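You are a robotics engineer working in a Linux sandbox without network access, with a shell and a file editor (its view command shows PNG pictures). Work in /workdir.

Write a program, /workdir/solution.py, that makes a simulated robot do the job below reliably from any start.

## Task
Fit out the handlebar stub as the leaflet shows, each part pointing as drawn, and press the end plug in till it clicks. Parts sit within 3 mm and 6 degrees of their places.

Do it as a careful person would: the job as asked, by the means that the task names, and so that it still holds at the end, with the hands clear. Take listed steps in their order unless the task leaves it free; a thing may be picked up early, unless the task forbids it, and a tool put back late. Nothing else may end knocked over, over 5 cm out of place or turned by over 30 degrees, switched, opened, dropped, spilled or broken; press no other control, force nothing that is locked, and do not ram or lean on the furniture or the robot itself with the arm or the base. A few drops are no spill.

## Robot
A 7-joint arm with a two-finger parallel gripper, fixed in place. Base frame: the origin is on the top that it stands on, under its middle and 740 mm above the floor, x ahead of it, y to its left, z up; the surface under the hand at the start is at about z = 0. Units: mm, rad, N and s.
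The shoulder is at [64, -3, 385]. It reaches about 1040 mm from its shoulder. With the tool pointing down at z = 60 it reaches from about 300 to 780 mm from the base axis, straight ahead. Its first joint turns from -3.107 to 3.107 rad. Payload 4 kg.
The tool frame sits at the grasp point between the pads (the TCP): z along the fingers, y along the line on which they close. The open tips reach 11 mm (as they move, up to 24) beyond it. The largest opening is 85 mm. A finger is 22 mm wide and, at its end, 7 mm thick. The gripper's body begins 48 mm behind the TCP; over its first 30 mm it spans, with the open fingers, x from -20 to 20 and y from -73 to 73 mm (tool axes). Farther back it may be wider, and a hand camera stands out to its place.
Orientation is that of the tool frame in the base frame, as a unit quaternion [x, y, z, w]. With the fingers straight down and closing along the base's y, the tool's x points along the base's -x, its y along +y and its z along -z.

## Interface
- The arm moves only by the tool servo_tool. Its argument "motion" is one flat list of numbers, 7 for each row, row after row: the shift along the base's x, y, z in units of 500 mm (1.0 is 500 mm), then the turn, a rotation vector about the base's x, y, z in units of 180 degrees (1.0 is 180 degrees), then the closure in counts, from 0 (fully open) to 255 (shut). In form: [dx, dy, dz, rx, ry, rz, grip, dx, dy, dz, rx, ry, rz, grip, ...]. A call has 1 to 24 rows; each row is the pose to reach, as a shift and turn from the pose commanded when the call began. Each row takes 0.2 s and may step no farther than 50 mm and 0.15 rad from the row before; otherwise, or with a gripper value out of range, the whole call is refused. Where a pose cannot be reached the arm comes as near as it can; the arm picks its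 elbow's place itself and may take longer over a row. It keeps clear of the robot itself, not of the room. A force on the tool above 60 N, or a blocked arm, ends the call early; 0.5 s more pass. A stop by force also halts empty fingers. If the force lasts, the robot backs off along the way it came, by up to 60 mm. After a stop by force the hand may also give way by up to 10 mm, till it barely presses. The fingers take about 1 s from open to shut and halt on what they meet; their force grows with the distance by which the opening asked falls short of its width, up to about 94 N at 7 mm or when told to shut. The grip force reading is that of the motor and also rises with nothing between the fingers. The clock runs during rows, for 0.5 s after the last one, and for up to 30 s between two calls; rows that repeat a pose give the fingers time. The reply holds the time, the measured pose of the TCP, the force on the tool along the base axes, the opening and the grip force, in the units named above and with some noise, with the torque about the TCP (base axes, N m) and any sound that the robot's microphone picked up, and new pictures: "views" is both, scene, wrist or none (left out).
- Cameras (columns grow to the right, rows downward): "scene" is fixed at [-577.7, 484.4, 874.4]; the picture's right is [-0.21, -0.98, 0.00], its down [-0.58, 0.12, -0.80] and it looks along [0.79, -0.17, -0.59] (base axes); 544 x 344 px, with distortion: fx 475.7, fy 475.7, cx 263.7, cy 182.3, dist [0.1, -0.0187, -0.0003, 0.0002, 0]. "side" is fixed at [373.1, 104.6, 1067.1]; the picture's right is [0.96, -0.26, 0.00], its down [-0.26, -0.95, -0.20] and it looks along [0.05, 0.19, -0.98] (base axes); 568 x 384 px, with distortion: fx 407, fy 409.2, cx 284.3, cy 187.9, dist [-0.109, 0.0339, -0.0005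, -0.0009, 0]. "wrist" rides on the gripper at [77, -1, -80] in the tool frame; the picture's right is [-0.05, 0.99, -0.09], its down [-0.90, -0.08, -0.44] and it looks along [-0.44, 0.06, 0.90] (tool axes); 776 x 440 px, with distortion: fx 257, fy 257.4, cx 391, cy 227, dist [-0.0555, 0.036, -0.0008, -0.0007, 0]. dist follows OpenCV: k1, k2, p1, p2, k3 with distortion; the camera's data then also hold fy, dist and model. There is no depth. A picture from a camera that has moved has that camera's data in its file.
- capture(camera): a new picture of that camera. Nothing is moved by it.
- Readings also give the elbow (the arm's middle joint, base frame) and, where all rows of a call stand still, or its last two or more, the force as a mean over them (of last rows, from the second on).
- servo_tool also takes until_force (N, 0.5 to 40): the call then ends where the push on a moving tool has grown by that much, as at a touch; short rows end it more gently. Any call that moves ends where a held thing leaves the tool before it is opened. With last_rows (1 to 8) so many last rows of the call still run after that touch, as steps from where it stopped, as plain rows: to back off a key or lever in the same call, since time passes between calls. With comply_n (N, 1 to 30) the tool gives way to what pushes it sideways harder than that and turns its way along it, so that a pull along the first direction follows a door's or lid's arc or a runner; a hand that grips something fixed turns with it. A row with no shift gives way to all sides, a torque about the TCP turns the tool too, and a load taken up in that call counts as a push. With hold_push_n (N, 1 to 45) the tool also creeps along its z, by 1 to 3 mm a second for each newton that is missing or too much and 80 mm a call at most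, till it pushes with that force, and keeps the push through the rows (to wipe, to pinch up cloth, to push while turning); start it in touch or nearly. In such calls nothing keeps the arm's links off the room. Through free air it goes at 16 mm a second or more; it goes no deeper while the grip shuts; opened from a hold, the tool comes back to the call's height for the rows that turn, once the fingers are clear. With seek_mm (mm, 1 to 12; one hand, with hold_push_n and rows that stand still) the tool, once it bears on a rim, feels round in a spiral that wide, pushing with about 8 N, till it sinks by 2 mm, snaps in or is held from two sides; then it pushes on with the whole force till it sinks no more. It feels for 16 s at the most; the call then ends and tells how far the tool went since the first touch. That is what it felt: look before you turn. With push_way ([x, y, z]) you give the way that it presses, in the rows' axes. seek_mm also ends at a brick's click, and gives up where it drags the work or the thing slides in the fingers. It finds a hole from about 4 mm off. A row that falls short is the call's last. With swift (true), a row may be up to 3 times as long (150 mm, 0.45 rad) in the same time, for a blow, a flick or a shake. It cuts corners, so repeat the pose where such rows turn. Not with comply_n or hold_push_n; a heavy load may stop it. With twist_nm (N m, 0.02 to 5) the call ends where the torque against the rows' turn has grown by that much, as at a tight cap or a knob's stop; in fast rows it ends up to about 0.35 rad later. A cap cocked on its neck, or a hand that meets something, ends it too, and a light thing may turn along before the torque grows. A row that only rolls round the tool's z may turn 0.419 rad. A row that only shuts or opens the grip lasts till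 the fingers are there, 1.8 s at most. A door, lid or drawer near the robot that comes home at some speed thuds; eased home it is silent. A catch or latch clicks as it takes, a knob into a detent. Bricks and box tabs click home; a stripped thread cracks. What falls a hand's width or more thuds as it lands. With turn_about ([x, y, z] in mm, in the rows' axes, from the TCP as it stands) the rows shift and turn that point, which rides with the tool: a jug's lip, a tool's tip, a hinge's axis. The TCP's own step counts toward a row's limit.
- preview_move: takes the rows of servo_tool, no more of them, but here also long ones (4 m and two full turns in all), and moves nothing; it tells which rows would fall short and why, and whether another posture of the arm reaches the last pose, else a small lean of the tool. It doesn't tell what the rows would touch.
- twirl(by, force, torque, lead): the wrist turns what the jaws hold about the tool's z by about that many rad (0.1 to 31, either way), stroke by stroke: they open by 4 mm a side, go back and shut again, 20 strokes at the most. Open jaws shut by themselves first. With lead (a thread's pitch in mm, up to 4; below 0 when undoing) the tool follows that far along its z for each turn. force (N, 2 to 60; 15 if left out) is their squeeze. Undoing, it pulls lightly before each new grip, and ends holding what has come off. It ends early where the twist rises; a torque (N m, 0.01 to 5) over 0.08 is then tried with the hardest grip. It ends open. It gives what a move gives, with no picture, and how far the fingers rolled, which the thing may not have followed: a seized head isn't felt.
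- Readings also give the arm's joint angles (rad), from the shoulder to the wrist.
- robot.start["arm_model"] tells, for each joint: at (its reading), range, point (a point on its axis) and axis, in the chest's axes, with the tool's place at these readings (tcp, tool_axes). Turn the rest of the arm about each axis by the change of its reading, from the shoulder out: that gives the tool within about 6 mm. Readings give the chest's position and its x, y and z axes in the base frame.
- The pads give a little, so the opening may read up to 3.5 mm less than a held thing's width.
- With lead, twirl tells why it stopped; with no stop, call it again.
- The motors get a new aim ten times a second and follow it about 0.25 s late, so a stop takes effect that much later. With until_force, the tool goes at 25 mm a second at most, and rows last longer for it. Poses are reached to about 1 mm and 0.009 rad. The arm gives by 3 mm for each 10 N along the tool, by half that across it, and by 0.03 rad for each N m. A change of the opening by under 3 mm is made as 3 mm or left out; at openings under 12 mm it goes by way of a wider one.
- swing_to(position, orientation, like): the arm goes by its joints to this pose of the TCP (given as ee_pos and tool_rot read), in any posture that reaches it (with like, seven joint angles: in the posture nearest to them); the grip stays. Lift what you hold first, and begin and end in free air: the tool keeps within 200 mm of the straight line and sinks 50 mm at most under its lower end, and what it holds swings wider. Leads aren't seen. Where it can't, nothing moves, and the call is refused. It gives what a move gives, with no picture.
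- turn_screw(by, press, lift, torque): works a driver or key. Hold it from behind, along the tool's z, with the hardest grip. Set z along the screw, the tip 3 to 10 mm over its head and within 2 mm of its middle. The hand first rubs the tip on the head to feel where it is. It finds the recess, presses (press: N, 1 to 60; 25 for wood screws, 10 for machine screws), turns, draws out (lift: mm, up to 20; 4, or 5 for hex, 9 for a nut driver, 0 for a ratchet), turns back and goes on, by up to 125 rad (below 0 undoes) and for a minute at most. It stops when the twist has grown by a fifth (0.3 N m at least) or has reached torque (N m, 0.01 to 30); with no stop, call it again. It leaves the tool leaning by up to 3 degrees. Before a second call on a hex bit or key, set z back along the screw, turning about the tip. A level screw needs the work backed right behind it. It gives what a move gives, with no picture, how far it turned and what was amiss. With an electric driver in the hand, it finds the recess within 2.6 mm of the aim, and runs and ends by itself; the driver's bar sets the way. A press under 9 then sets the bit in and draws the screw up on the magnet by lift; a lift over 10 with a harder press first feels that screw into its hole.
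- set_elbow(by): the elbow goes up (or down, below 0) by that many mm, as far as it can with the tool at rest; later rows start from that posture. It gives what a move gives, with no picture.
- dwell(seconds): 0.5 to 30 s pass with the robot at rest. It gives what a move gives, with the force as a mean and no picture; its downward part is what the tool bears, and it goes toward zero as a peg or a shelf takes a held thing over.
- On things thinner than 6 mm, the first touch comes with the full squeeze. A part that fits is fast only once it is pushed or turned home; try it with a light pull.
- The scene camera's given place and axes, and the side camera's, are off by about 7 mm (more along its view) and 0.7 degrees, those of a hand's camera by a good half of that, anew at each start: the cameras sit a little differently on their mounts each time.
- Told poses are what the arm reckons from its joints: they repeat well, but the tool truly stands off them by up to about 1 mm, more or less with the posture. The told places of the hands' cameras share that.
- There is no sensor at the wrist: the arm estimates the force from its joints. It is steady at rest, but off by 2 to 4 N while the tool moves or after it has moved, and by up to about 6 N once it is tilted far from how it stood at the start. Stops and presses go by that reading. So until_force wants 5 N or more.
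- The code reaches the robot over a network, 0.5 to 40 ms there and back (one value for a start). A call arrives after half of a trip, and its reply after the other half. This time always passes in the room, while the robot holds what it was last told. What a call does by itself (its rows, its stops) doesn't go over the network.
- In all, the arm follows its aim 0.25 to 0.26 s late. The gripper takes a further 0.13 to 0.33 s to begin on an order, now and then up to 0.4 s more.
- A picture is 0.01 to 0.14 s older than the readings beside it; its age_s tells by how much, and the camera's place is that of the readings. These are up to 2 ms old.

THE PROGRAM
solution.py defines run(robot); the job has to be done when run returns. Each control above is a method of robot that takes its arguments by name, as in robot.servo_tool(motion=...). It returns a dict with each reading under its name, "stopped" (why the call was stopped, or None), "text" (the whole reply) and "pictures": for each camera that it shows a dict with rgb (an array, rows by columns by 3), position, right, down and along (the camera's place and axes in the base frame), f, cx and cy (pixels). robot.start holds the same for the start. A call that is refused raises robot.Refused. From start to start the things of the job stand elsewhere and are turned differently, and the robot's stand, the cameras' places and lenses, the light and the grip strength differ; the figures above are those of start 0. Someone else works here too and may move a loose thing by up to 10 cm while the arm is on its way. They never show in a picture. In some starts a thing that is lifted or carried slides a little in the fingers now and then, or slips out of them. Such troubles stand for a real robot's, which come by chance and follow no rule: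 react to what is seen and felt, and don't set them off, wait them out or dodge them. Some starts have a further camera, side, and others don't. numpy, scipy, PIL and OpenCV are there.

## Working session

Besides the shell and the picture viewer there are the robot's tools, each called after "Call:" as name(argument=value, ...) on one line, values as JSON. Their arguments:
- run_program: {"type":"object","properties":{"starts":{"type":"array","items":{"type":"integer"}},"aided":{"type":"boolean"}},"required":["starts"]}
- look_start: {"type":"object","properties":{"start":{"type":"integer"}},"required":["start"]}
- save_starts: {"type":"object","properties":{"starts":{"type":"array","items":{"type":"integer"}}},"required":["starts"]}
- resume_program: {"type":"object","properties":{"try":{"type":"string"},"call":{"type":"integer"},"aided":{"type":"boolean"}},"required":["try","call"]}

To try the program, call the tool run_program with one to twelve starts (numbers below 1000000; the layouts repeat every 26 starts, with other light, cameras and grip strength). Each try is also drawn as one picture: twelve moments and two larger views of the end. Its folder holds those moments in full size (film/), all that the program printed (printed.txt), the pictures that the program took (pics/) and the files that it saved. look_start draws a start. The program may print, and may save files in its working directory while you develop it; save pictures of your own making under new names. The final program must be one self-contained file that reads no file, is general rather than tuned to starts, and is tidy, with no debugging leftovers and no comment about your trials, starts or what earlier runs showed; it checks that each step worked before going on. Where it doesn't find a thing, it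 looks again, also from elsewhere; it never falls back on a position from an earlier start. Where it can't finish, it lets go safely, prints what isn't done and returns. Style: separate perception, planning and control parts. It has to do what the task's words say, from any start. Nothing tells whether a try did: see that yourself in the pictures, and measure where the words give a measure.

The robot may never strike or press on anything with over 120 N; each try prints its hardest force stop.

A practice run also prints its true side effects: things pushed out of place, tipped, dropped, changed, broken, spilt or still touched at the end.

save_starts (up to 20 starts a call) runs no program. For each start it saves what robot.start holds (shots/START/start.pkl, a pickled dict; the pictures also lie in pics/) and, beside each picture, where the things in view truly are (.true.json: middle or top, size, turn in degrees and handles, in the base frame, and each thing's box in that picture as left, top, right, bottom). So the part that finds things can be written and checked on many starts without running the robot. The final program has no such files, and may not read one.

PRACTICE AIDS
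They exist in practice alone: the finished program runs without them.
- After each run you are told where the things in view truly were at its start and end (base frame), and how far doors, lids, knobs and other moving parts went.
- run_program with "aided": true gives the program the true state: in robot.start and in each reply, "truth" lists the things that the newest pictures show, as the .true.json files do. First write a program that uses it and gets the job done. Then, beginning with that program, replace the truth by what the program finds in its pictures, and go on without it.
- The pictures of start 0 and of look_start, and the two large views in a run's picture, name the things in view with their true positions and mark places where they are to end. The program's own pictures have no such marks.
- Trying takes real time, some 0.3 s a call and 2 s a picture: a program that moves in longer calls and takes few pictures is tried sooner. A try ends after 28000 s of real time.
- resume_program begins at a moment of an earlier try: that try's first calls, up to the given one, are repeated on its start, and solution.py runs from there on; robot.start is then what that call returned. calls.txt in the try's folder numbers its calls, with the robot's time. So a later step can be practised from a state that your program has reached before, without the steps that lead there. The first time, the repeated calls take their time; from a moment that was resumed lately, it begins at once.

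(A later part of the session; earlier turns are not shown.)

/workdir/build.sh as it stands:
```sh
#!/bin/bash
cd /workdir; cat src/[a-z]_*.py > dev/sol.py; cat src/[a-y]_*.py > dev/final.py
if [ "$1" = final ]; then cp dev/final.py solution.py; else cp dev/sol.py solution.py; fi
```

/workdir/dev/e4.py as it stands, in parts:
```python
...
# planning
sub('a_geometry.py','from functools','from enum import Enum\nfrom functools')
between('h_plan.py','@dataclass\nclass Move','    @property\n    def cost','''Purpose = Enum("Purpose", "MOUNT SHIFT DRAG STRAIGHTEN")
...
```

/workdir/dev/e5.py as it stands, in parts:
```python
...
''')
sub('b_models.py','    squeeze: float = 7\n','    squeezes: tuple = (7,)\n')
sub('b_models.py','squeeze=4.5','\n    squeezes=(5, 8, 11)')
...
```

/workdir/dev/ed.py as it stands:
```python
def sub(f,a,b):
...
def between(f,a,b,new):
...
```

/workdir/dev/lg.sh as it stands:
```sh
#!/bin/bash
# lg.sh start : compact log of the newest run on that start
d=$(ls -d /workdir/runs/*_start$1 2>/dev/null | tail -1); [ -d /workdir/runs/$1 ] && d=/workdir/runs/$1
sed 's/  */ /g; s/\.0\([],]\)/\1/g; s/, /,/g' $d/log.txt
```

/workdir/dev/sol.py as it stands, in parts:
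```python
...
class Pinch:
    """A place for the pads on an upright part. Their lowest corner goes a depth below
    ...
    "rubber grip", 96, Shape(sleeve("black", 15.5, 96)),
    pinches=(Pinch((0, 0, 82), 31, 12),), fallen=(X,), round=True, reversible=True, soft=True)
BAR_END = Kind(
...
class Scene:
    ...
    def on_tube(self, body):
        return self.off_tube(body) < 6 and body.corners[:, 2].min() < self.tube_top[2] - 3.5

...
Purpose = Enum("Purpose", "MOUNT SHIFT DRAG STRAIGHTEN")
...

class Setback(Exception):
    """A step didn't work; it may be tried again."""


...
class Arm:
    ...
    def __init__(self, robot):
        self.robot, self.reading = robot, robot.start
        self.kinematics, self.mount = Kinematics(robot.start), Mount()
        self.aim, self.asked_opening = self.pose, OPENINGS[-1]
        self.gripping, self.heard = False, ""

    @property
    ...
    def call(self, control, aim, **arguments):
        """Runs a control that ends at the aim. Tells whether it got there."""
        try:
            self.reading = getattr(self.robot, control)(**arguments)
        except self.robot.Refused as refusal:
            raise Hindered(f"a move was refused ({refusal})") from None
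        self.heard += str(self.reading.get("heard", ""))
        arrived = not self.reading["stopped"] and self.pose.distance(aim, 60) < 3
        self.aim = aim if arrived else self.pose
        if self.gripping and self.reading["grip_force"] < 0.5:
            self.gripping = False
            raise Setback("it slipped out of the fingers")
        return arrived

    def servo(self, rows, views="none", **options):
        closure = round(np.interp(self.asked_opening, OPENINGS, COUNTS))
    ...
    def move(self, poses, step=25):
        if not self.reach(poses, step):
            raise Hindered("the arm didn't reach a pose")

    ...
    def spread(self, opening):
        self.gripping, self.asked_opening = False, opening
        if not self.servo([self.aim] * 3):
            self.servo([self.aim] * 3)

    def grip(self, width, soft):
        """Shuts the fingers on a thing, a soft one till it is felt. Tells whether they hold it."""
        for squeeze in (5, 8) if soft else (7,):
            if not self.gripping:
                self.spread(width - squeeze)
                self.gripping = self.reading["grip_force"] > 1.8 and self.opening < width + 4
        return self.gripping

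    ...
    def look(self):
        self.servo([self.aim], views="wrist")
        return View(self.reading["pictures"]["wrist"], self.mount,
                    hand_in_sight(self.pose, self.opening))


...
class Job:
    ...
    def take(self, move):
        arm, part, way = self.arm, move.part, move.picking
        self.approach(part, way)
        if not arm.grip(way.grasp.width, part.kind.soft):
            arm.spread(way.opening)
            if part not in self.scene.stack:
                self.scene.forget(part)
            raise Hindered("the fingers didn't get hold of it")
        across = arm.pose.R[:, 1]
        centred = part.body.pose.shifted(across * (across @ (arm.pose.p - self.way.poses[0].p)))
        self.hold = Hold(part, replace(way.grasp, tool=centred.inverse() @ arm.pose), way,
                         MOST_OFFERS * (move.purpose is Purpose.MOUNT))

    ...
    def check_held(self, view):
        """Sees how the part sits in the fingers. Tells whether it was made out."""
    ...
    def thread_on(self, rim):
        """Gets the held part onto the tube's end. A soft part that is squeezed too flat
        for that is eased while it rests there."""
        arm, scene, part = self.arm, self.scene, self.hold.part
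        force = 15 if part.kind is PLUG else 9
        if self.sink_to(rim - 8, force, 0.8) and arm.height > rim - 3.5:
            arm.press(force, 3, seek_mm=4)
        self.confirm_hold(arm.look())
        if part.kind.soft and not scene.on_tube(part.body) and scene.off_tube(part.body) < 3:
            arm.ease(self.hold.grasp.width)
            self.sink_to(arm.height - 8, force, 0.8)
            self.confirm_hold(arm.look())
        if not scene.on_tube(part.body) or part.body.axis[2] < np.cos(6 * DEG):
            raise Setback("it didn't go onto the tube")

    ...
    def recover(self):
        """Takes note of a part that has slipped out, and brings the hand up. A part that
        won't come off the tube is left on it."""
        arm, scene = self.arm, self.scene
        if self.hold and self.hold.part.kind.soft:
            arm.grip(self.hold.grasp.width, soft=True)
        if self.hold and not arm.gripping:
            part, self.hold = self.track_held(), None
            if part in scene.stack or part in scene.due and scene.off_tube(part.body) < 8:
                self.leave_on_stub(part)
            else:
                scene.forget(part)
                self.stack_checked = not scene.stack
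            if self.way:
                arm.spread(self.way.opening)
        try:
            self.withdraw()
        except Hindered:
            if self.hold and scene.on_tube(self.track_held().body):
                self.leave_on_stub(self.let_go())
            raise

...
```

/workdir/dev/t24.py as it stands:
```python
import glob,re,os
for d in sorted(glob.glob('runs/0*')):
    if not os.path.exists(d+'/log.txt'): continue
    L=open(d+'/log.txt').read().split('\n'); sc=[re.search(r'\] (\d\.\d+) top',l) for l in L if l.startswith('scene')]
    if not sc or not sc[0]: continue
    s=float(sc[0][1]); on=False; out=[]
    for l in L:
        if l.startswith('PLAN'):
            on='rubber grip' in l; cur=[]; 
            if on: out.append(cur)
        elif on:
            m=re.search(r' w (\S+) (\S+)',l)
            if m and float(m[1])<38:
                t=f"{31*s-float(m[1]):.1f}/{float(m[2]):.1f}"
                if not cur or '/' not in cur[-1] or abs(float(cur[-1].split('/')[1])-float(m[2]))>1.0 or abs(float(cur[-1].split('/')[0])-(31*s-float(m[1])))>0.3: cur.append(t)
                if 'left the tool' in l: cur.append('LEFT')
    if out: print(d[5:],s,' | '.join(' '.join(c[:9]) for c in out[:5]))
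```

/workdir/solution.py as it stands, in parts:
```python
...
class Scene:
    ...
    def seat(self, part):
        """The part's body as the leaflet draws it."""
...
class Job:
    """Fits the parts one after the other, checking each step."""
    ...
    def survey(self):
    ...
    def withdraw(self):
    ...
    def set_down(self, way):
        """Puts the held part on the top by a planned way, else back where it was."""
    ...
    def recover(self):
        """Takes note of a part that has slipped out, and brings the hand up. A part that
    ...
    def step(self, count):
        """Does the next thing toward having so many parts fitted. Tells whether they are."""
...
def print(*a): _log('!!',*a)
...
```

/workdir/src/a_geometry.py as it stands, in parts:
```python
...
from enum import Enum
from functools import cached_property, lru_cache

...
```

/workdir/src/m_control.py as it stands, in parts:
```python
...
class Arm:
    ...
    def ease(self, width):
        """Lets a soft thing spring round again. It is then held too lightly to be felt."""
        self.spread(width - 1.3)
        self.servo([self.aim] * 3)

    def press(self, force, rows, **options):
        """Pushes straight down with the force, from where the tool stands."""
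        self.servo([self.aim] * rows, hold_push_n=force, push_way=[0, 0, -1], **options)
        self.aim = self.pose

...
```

```bash
cd /workdir && python dev/t24.py 2>&1 | tail -50
```

```text
011_start5 1.02 6.8/3.9 8.0/0.1 LEFT 8.0/0.0 | 8.0/0.1 6.8/3.6 7.2/3.9 7.2/2.7
014_start4 0.996 0.9/2.7 0.9/4.4
014_start9 0.918 0.9/1.3
016_start2 1.042 0.6/1.5 0.6/0.4
016_start3 1.07 0.7/0.9
017_start0 0.945 0.9/0.7 0.5/2.2
017_start1 1.024 0.1/1.9 0.5/0.0
017_start7 1.027 1.0/0.1 1.0/1.2
020_start10 1.001 3.5/1.5 | 3.5/3.1 LEFT 3.5/1.6 | 4.2/2.1 | 4.2/2.5 | 4.2/2.1
020_start8 1.019 3.2/2.4 | 2.8/2.3 | 3.2/1.9 | 3.2/3.0 | 3.2/2.6
020_start9 0.913 3.9/1.7 | 3.5/2.2 | 3.5/1.7 | 3.5/2.0 | 3.5/2.2
021_start11 0.952 3.0/1.9 0.7/9.1 LEFT 0.7/10.0 1.1/7.9 0.7/8.9 1.1/8.8 1.4/7.9 0.7/7.7
021_start12 1.075 3.3/7.4 | 3.7/7.8 5.4/0.0 LEFT | 5.0/12.6 5.4/0.0 LEFT | 3.3/7.7 | 2.1/7.9 LEFT 3.7/8.2 3.3/6.6 0.8/24.3 0.8/25.5 0.8/27.6
021_start13 0.998 3.8/7.1 3.8/5.7 LEFT 3.8/5.9 0.9/29.7 0.9/31.4 4.5/0.0 LEFT | 4.2/5.3 LEFT 4.2/6.0 | 4.2/4.3 LEFT 4.2/5.4 3.8/6.0 4.2/5.4 -1.8/53.0 -2.8/67.4 -2.4/67.5 -1.8/61.6 | 3.8/7.2 4.8/0.1 LEFT | 3.8/7.5 4.8/0.3
022_start14 0.928 3.5/5.9 0.7/0.0 0.7/1.3 1.2/20.2 0.7/21.8 1.2/0.1 5.1/0.0 8.1/0.0 -8.7/0.0 | -8.7/0.1 0.5/22.7 -8.7/0.0
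022_start15 0.97 4.9/2.9 LEFT 4.5/2.3 1.3/1.9 1.3/19.8 4.9/2.7 1.8/0.9 4.9/2.9 0.9/0.1 | 0.1/27.6
022_start16 0.959 3.7/6.3 0.9/0.2 1.4/23.7 4.9/0.0 LEFT 4.9/0.1 8.1/0.0 | 0.5/31.8 0.5/30.7
022_start17 0.913 3.8/6.1 5.0/0.0 LEFT 5.0/0.1 7.9/0.1 | 3.8/6.0 5.0/0.0 LEFT 5.0/0.1 7.9/0.0 | 3.8/5.4 3.8/4.3 3.8/5.4 | 4.3/5.5 1.2/2.2 6.0/9.0 4.8/5.9 0.7/0.0 4.8/0.1 7.9/0.0 -9.4/0.0
023_start18 0.965 4.7/1.5 7.1/2.5 LEFT 7.1/1.4 7.1/2.6 7.1/1.3 7.1/2.4 7.1/1.1 7.1/2.4 | 1.0/0.1 LEFT 4.7/1.6 7.9/2.4 | 4.3/1.3 7.5/2.5 7.9/2.1 7.5/2.5 7.9/2.1 7.5/2.1 7.9/2.1 7.5/2.2 7.9/2.1 | 4.3/1.5 7.5/2.7 7.9/1.8 7.9/3.2 7.9/2.1 | 4.3/1.5 7.5/2.2 LEFT 7.5/3.2 7.5/2.1 7.9/2.4 7.5/2.6
023_start19 1.056 5.1/2.3 5.1/1.2 5.1/2.3 | 5.1/2.2 5.1/3.5 4.8/2.4 5.1/2.3 LEFT 5.1/1.6 4.8/3.6 4.8/2.3 5.1/2.8 | 5.1/2.6 LEFT 5.1/2.2 | 5.1/2.6 LEFT 5.1/2.4 5.1/1.3 5.1/2.4 4.8/3.5 5.1/1.3 4.8/3.6 4.8/2.1 | 5.1/2.3
023_start20 0.98 2.9/14.6 0.8/21.8
023_start21 1.071 3.3/11.8 LEFT 4.5/4.7 0.7/29.6
024_start10 0.999 4.5/2.7 4.5/4.5 5.0/2.9 1.0/0.0 5.0/0.1 7.8/0.1 | 4.5/2.4 | 4.2/2.5 4.2/3.6 4.2/2.4 1.0/0.9 1.5/1.1 1.0/1.4 0.5/3.8
024_start18 0.966 4.7/1.6 LEFT 4.7/1.0 7.1/2.2 LEFT 7.1/2.4 6.2/3.5 7.1/3.2 6.8/2.1 | 1.6/0.8 LEFT 4.7/0.7 7.9/2.6 | 4.3/1.1 7.5/3.1 7.9/1.7 7.9/2.8 LEFT 7.5/2.5 1.0/1.7 0.7/3.6
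024_start19 1.057 5.2/2.2 4.9/2.9 5.2/1.7 4.9/1.6 LEFT 5.2/1.6 1.2/0.0 5.2/0.1 8.4/0.0 | 3.9/7.2 LEFT 4.9/2.3 | 4.5/3.0 LEFT 4.5/2.5 4.5/1.1 3.9/2.4 4.5/1.9 3.9/2.7 4.5/2.9 4.5/1.4 | 5.2/2.2 | 4.9/2.9 5.2/1.5 4.9/2.3 4.9/3.5 5.2/1.6 4.9/1.9 4.9/3.0 LEFT 4.9/2.8
024_start9 0.913 4.2/2.7 4.6/2.4 1.5/0.3 1.5/1.5 1.1/3.9 1.1/2.8 0.7/22.7 0.7/24.3 | 4.6/3.2 0.4/1.2 0.7/1.4 -0.6/6.4 -0.6/27.3 -9.3/0.1
```

```bash
cd /workdir && for r in 014_start4 014_start9 016_start2 016_start3 017_start0 017_start1 017_start7; do echo == $r; dev/lg.sh $r | awk '/^PLAN/{on=($0 ~ /rubber grip/)} on' | grep -E "PLAN|follow hand|!!|left the" | cut -c1-190; done
```

```text
== 014_start4
PLAN rubber grip ('rubber grip','stub','[((0,0,82),5,0) open 49 n3 c0.00 at [668,415,-1]]','[((0,0,82),5,0) open 40 n2 c0.20 at [459,279,73]]') 0.1s
== 014_start9
PLAN gear shifter ('rubber grip','SHIFT','[((0,0,82),0,0) open 47 n2 c0.41 at [435,209,-8]]','[((0,0,82),0,0) open 47 n2 c0.00 at [533,-56,-7]]') 3.1s
== 016_start2
PLAN rubber grip stub [((0,0,82),5,0,0) open 51 n2 c0.10 at [336,372,-10] tilt 0] [((0,0,82),5,0,0) open 42 n2 c0.20 at [400,304,67] tilt 0] 0.3s
 follow hand rubber grip d [2.1,-0.1,15.7] rot [0.1,0.8,-0] sup 0.36>0.75 | err [-0,0.6,0.6] yaw 0.0 tilt 1/0
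!! Step 5,rubber grip: it slid in the fingers.
 follow hand rubber grip d [0,-0.2,0] rot [0.1,-0,-0] sup 0.66>0.69 | err [0.3,-0.1,0] yaw 0.0 tilt 0/1
 follow hand rubber grip d [-0.1,-0.3,0] rot [0.1,-0,-0] sup 0.66>0.70 | err [0.3,-0.3,0.7] yaw 0.0 tilt 0/1
 follow hand rubber grip d [-0.1,0.2,0] rot [-0.1,-0,0] sup 0.69>0.71 | err [-0.4,-0.1,0.4] yaw 0.0 tilt 0/0
== 016_start3
PLAN rubber grip stub [((0,0,82),20,0,0) open 52 n2 c0.40 at [322,272,-6] tilt 0] [((0,0,82),20,0,0) open 43 n2 c0.20 at [453,263,73] tilt 0] 0.9s
 follow hand rubber grip d [0.5,0.2,8] rot [-0.2,0.3,-0.2] sup 0.41>0.72 | err [-2.1,-0.2,-1.8] yaw 0.0 tilt 1/0
!! Step 5,rubber grip: it slid in the fingers.
 follow hand rubber grip d [0.2,-0.5,0] rot [0.2,0,-0.1] sup 0.48>0.60 | err [-1.4,-1.9,-0.5] yaw 0.0 tilt 0/1
 follow hand rubber grip d [0,-0.1,0] rot [0,-0,-0] sup 0.64>0.64 | err [-1.3,-2.3,-0.8] yaw 0.0 tilt 0/1
 follow hand rubber grip d [-0.1,0,0.1] rot [0,-0.1,-0] sup 0.62>0.63 | err [-1.2,-2.3,-0.6] yaw 0.0 tilt 0/1
== 017_start0
PLAN rubber grip stub [((0,0,82),0,0,0) open 48 n2 c0.00 at [142,333,-1] tilt 0] [((0,0,82),0,0,0) open 39 n2 c0.20 at [371,320,69] tilt 0] 0.1s
 follow hand rubber grip d [0.1,-0.2,4] rot [0.3,1,-1.8] sup 0.48>0.71 | err [-1.3,-0.6,-2] yaw 0.0 tilt 1/0
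!! Step 5,rubber grip: it slid in the fingers.
 follow hand rubber grip d [-0,-0,0] rot [0,-0,-0] sup 0.73>0.73 | err [-1.5,-0.2,-1.3] yaw 0.0 tilt 0/1
 follow hand rubber grip d [-0.1,0,-0.1] rot [0,-0,-0] sup 0.71>0.73 | err [-1.6,-0.3,-1.3] yaw 0.0 tilt 0/1
 follow hand rubber grip d [-0.7,-0.5,1.3] rot [0.2,-1,8.8] sup 0.46>0.74 | err [-1.3,-0,-1.6] yaw 0.0 tilt 1/2
== 017_start1
PLAN rubber grip stub [((0,0,82),0,0,0) open 50 n2 c0.00 at [366,122,-7] tilt 0] [((0,0,82),0,0,0) open 41 n2 c0.20 at [546,241,69] tilt 0] 0.1s
 follow hand rubber grip d [-0.1,-0.1,-0] rot [0.1,-0,-0] sup 0.69>0.70 | err [-0.3,-0.1,-0.6] yaw 0.0 tilt 0/0
 follow hand rubber grip d [0,-0,-0] rot [0,0,0] sup 0.74>0.75 | err [-0.3,-0,-0.8] yaw 0.0 tilt 0/0
 follow hand rubber grip d [-0.1,0.1,0] rot [-0.1,-0.1,-0] sup 0.69>0.68 | err [0,0.3,-1.2] yaw 0.0 tilt 0/0
== 017_start7
PLAN rubber grip stub [((0,0,82),5,0,0) open 50 n2 c0.10 at [166,-220,-6] tilt 0] [((0,0,82),5,0,0) open 41 n2 c0.20 at [275,-290,70] tilt 0] 0.1s
 follow hand rubber grip d [-0,-0.2,-0.1] rot [0.1,0,-0] sup 0.67>0.69 | err [-0.9,0.5,-0.7] yaw 0.0 tilt 0/1
!! Step 5,rubber grip: it slid in the fingers.
 follow hand rubber grip d [0.1,-0.2,0] rot [0.1,0,-0] sup 0.58>0.60 | err [-1.9,-0.3,-1.5] yaw 0.0 tilt 0/1
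 follow hand rubber grip d [0,0,-0] rot [0,0,-0] sup 0.66>0.67 | err [-2.3,-0.3,-1.3] yaw 0.0 tilt 0/0
 follow hand rubber grip d [-0.1,-0.1,0.1] rot [0,-0.1,-0] sup 0.56>0.58 | err [-1.7,0.6,-0.8] yaw 0.0 tilt 0/1
```

```bash
cd /workdir && python - <<'E'
import sys; sys.path.insert(0,'/workdir/dev')
from ed import *
between('m_control','    def ease(self','    def press(','')
E
cat dev/ed.py; sed -n '/def grip/,/def look/p' src/m_control.py
```

```text
def sub(f,a,b):
    f='/workdir/src/'+f.removesuffix('.py')+'.py'; s=open(f).read(); assert s.count(a)==1,(f,a,s.count(a)); open(f,'w').write(s.replace(a,b))
def between(f,a,b,new):
    f='/workdir/src/'+f.removesuffix('.py')+'.py'; s=open(f).read(); assert s.count(a)==1,(f,a,s.count(a)); i=s.index(a); j=s.index(b,i+1) if b else len(s); open(f,'w').write(s[:i]+new+s[j:])
    def grip(self, width, soft):
        """Shuts the fingers on a thing, a soft one till it is felt. Tells whether they hold it."""
        for squeeze in (5, 8) if soft else (7,):
            if not self.gripping:
                self.spread(width - squeeze)
                self.gripping = self.reading["grip_force"] > 1.8 and self.opening < width + 4
        return self.gripping

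    def press(self, force, rows, **options):
        """Pushes straight down with the force, from where the tool stands."""
        self.servo([self.aim] * rows, hold_push_n=force, push_way=[0, 0, -1], **options)
        self.aim = self.pose

    def look(self):
```

```bash
cd /workdir && sed -n 1,40p src/a_geometry.py && python - <<'E'
import sys; sys.path.insert(0,'/workdir/dev')
from ed import *
sub('m_control','''        self.gripping, self.heard = False, ""
''','''        self.gripping = self.cradling = False
        self.light_squeezes, self.heard = cycle(LIGHT_SQUEEZES), ""
''')
sub('m_control','''class Setback(Exception):''','''LIGHT_SQUEEZES = (1.1, 1.5, 0.8, 1.1, 1.9, 0.5)


class Setback(Exception):''')
sub('m_control','''            raise Setback("it slipped out of the fingers")
''','''            raise Setback("it slipped out of the fingers")
        if self.cradling and "left the tool" in str(self.reading["stopped"]):
            raise Setback("it seems to have left the fingers")
''')
sub('m_control','''        self.gripping, self.asked_opening = False, opening
''','''        self.gripping, self.cradling, self.asked_opening = False, False, opening
''')
sub('m_control','''    def press(self''','''    def cradle(self, width):
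        """Takes a soft thing so lightly that its bore stays round. Such a hold can't be
        felt, so it is a little different at each new try."""
        self.spread(width - next(self.light_squeezes))
        self.cradling = True

    def press(self''')
sub('p_job','''        if not arm.grip(way.grasp.width, part.kind.soft):
''','''        if part.kind.soft and move.purpose is Purpose.MOUNT:
            arm.cradle(way.grasp.width)
        elif not arm.grip(way.grasp.width, part.kind.soft):
''')
between('p_job','''        """Gets the held part onto the tube's end. A soft''','''        arm, scene, part = self.arm, self.scene, self.hold.part''','''        """Gets the held part onto the tube's end."""
''')
between('p_job','''        if part.kind.soft and not scene.on_tube(part.body)''','''        if not scene.on_tube(part.body) or''','')
sub('p_job','''        if self.hold and self.hold.part.kind.soft:
            arm.grip(self.hold.grasp.width, soft=True)
        if self.hold and not arm.gripping:
''','''        if arm.cradling and not (self.hold.offers and self.check_held(arm.look())):
            self.hold.offers = 0
            arm.grip(self.hold.grasp.width, soft=True)
        if self.hold and not (arm.gripping or arm.cradling):
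''')
sub('b_models','''    pinches=(Pinch((0, 0, 82), 31, 12),), fallen=(X,), round=True, reversible=True, soft=True)''',
'''    pinches=(Pinch((0, 0, 77), 31, 16), Pinch((0, 0, 82), 31, 12, cost=0.6)), fallen=(X,),
    round=True, reversible=True, soft=True, slides=((0, 0), (5, 0.1), (10, 0.2), (25, 1)))''')
sub('a_geometry','from functools import','from itertools import cycle\nfrom functools import')
E
sed -n '/^import\|^from/p' src/a_geometry.py
```

```text
"""Fits out the handlebar stub: shifter, brake lever, bell, lock ring, grip,
lock ring, bar end and end plug, each pointing as the leaflet draws it.

Sections: geometry, models, perception, planning, control, the job.
Lengths are in mm and angles in rad, in the robot's base frame.
"""
from copy import copy
from dataclasses import dataclass, replace
from enum import Enum
from functools import cached_property, lru_cache

import cv2
import numpy as np
from scipy import ndimage
from scipy.spatial.transform import Rotation

# =============================================================================
# Geometry
# =============================================================================

X, Y, Z = np.eye(3)
DEG = np.pi / 180


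def unit(v):
    v = np.asarray(v, float)
    return v / np.maximum(np.linalg.norm(v, axis=-1, keepdims=True), 1e-12)


def wrap(angle):
    return (angle + np.pi) % (2 * np.pi) - np.pi


def turn(vector):
    """Rotation matrix of a rotation vector."""
    return cv2.Rodrigues(np.asarray(vector, float))[0]


def turn_vector(matrix):
    return Rotation.from_matrix(matrix).as_rotvec()
from copy import copy
from dataclasses import dataclass, replace
from enum import Enum
from itertools import cycle
from functools import cached_property, lru_cache
import cv2
import numpy as np
from scipy import ndimage
from scipy.spatial.transform import Rotation
```

```bash
cd /workdir && python - <<'E'
import sys; sys.path.insert(0,'/workdir/dev')
from ed import *
sub('a_geometry','from itertools import cycle\nfrom functools import cached_property, lru_cache\n','from functools import cached_property, lru_cache\nfrom itertools import cycle\n')
E
cat > dev/x_grip2.py <<'E'

LIGHT_SQUEEZES=(1.1,1.5,0.8,1.9,2.4,0.4)
def _only(self):
    self.survey(); sc=self.scene
    real=[p.body for p in sc.parts[:4]]
    for p in sc.parts[:4]: sc.stack.append(p); p.body=sc.seat(p)
    n=[0]
    def lower(body):
        self.hold.offers=0; print('THREADED'); self.withdraw(); self.set_down(None)
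    self.lower=lower
    cr=self.arm.cradle
    def cradle(w): n[0]+=1; cr(w); print('CRADLE',LIGHT_SQUEEZES[n[0]-1],round(w-self.arm.opening,1),self.arm.reading['grip_force'])
    self.arm.cradle=cradle
    for _ in range(16):
        try:
            self.stack_checked=True
            if n[0]>=6 and not self.hold: break
            if len(sc.stack)<5: self.step(5)
        except Setback as e:
            print(e)
            if self.hold and 'onto' in str(e): self.hold.offers=0
    self.recover()
Job.run=_only
E
./build.sh; cat dev/x_grip2.py >> solution.py; python -c "import solution"
```

```text
(no output)
```

Call:
run_program(starts=[18,19,10,13], aided=true)

```text
start 18: the program ran to its end; ended at 224 s after 103 calls; force stops 0; side effects: none; picture: runs/025_start18/film.png
truly, at the start (base frame, mm): gear shifter middle [429.0, 142.0, -3.0], turned 25.0 degrees; brake lever middle [662.0, 149.0, 42.0], turned 164.0 degrees; brass bell middle [537.0, 269.0, 10.0], turned 21.0 degrees; lock ring middle [704.0, 386.0, -4.0], turned 11.0 degrees; rubber grip middle [342.0, 249.0, 37.0], turned 107.0 degrees; lock ring middle [338.0, 328.0, -4.0], turned -78.0 degrees; blue bar end middle [800.0, 218.0, 2.0], turned -53.0 degrees; end plug middle [296.0, 67.0, 2.0], turned 56.0 degrees; brass thumb nut middle [169.0, 229.0, 103.0], turned 2.0 degrees; clamping flange middle [169.0, 229.0, 89.0], turned 2.0 degrees; felt wheel middle [169.0, 229.0, 76.0], turned 2.0 degrees
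truly, at the end (base frame, mm): gear shifter middle [429.0, 142.0, -3.0], turned 25.0 degrees; brake lever middle [662.0, 149.0, 42.0], turned 164.0 degrees; brass bell middle [537.0, 269.0, 10.0], turned 21.0 degrees; lock ring middle [704.0, 386.0, -4.0], turned 11.0 degrees; rubber grip middle [465.0, 249.0, 231.0], turned -62.0 degrees; lock ring middle [338.0, 328.0, -4.0], turned -78.0 degrees; blue bar end middle [800.0, 218.0, 2.0], turned -53.0 degrees; end plug middle [296.0, 67.0, 2.0], turned 56.0 degrees; brass thumb nut middle [169.0, 229.0, 103.0], turned 2.0 degrees; clamping flange middle [169.0, 229.0, 89.0], turned 2.0 degrees; felt wheel middle [169.0, 229.0, 76.0], turned 2.0 degrees; worn wheel middle [169.0, 229.0, 57.0], turned 2.0 degrees; handlebar leaflet middle [612.0, 550.0, 115.0], turned 7.0 degrees

start 19: the program ran to its end; ended at 1715 s after 644 calls; force stops 0; side effects: stub grip on the floor; picture: runs/025_start19/film.png
truly, at the start (base frame, mm): gear shifter middle [438.0, 400.0, 2.0], turned 114.0 degrees; brake lever middle [481.0, 175.0, 50.0], turned 28.0 degrees; brass bell middle [684.0, 324.0, 16.0], turned 137.0 degrees; lock ring middle [555.0, 349.0, 0.0], turned 23.0 degrees; rubber grip middle [593.0, 193.0, 45.0], turned 165.0 degrees; lock ring middle [521.0, 108.0, 0.0], turned -130.0 degrees; blue bar end middle [327.0, 268.0, 7.0], turned -134.0 degrees; end plug middle [660.0, 201.0, 7.0], turned -128.0 degrees; brass thumb nut middle [196.0, 236.0, 106.0], turned 3.0 degrees; clamping flange middle [196.0, 236.0, 93.0], turned 3.0 degrees; felt wheel middle [196.0, 236.0, 79.0], turned 3.0 degrees; worn wheel middle [196.0, 236.0, 61.0], turned 3.0 degrees; handlebar leaflet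 middle [564.0, 570.0, 121.0], turned 2.0 degrees; arbor shaft middle [196.0, 236.0, 58.0], turned 3.0 degrees
truly, at the end (base frame, mm): gear shifter middle [438.0, 400.0, 2.0], turned 114.0 degrees; brake lever middle [481.0, 175.0, 50.0], turned 28.0 degrees; brass bell middle [679.0, 326.0, 16.0], turned 136.0 degrees; lock ring middle [575.0, 353.0, 0.0], turned 162.0 degrees; rubber grip middle [321.0, -1506.0, -695.0], turned 130.0 degrees; lock ring middle [521.0, 108.0, 0.0], turned -130.0 degrees; blue bar end middle [322.0, 271.0, 7.0], turned -131.0 degrees; end plug middle [668.0, 195.0, 7.0], turned -155.0 degrees; handlebar leaflet middle [564.0, 570.0, 121.0], turned 2.0 degrees

start 10: the program ran to its end; ended at 879 s after 372 calls; force stops 0; side effects: stub grip is still touched; picture: runs/025_start10/film.png
truly, at the start (base frame, mm): gear shifter middle [393.0, 158.0, 3.0], turned 2.0 degrees; brake lever middle [206.0, 405.0, 48.0], turned 97.0 degrees; brass bell middle [670.0, 459.0, 15.0], turned -60.0 degrees; lock ring middle [376.0, 457.0, 1.0], turned -9.0 degrees; rubber grip middle [318.0, 259.0, 44.0], turned -92.0 degrees; lock ring middle [491.0, 414.0, 1.0], turned -39.0 degrees; blue bar end middle [704.0, 301.0, 7.0], turned -62.0 degrees; end plug middle [331.0, 184.0, 7.0], turned 73.0 degrees
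truly, at the end (base frame, mm): gear shifter middle [321.0, -2.0, 3.0], turned 47.0 degrees; brake lever middle [206.0, 405.0, 48.0], turned 97.0 degrees; brass bell middle [670.0, 459.0, 15.0], turned -60.0 degrees; lock ring middle [376.0, 457.0, 1.0], turned -9.0 degrees; rubber grip middle [554.0, 123.0, 44.0], turned 45.0 degrees; lock ring middle [491.0, 414.0, 1.0], turned -39.0 degrees; blue bar end middle [704.0, 301.0, 7.0], turned -62.0 degrees; end plug middle [331.0, 184.0, 7.0], turned 73.0 degrees

start 13: the program ran to its end; ended at 1461 s after 565 calls; force stops 0; side effects: stub grip on the floor; picture: runs/025_start13/film.png
truly, at the start (base frame, mm): gear shifter middle [132.0, 612.0, 4.0], turned 49.0 degrees; brake lever middle [229.0, 676.0, 49.0], turned -97.0 degrees; brass bell middle [394.0, 768.0, 16.0], turned -150.0 degrees; lock ring middle [295.0, 631.0, 2.0], turned -68.0 degrees; rubber grip middle [32.0, 465.0, 45.0], turned 85.0 degrees; lock ring middle [469.0, 638.0, 2.0], turned -146.0 degrees; blue bar end middle [262.0, 419.0, 8.0], turned -42.0 degrees; end plug middle [219.0, 385.0, 8.0], turned 141.0 degrees; brass thumb nut middle [1.0, 348.0, 105.0], turned 44.0 degrees; clamping flange middle [1.0, 348.0, 92.0], turned 44.0 degrees; felt wheel middle [1.0, 348.0, 79.0], turned 44.0 degrees; worn wheel middle [1.0, 348.0, 61.0], turned 44.0 degrees; arbor shaft middle [1.0, 348.0, 58.0], turned 44.0 degrees
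truly, at the end (base frame, mm): gear shifter middle [132.0, 612.0, 4.0], turned 49.0 degrees; brake lever middle [229.0, 676.0, 49.0], turned -97.0 degrees; brass bell middle [328.0, 768.0, 16.0], turned -180.0 degrees; lock ring middle [299.0, 626.0, 2.0], turned 164.0 degrees; rubber grip middle [290.0, 788.0, -728.0], turned 176.0 degrees; lock ring middle [470.0, 638.0, 2.0], turned -149.0 degrees; blue bar end middle [262.0, 419.0, 8.0], turned -42.0 degrees; end plug middle [219.0, 385.0, 8.0], turned 141.0 degrees; handlebar leaflet middle [79.0, 869.0, 129.0], turned 44.0 degrees
```

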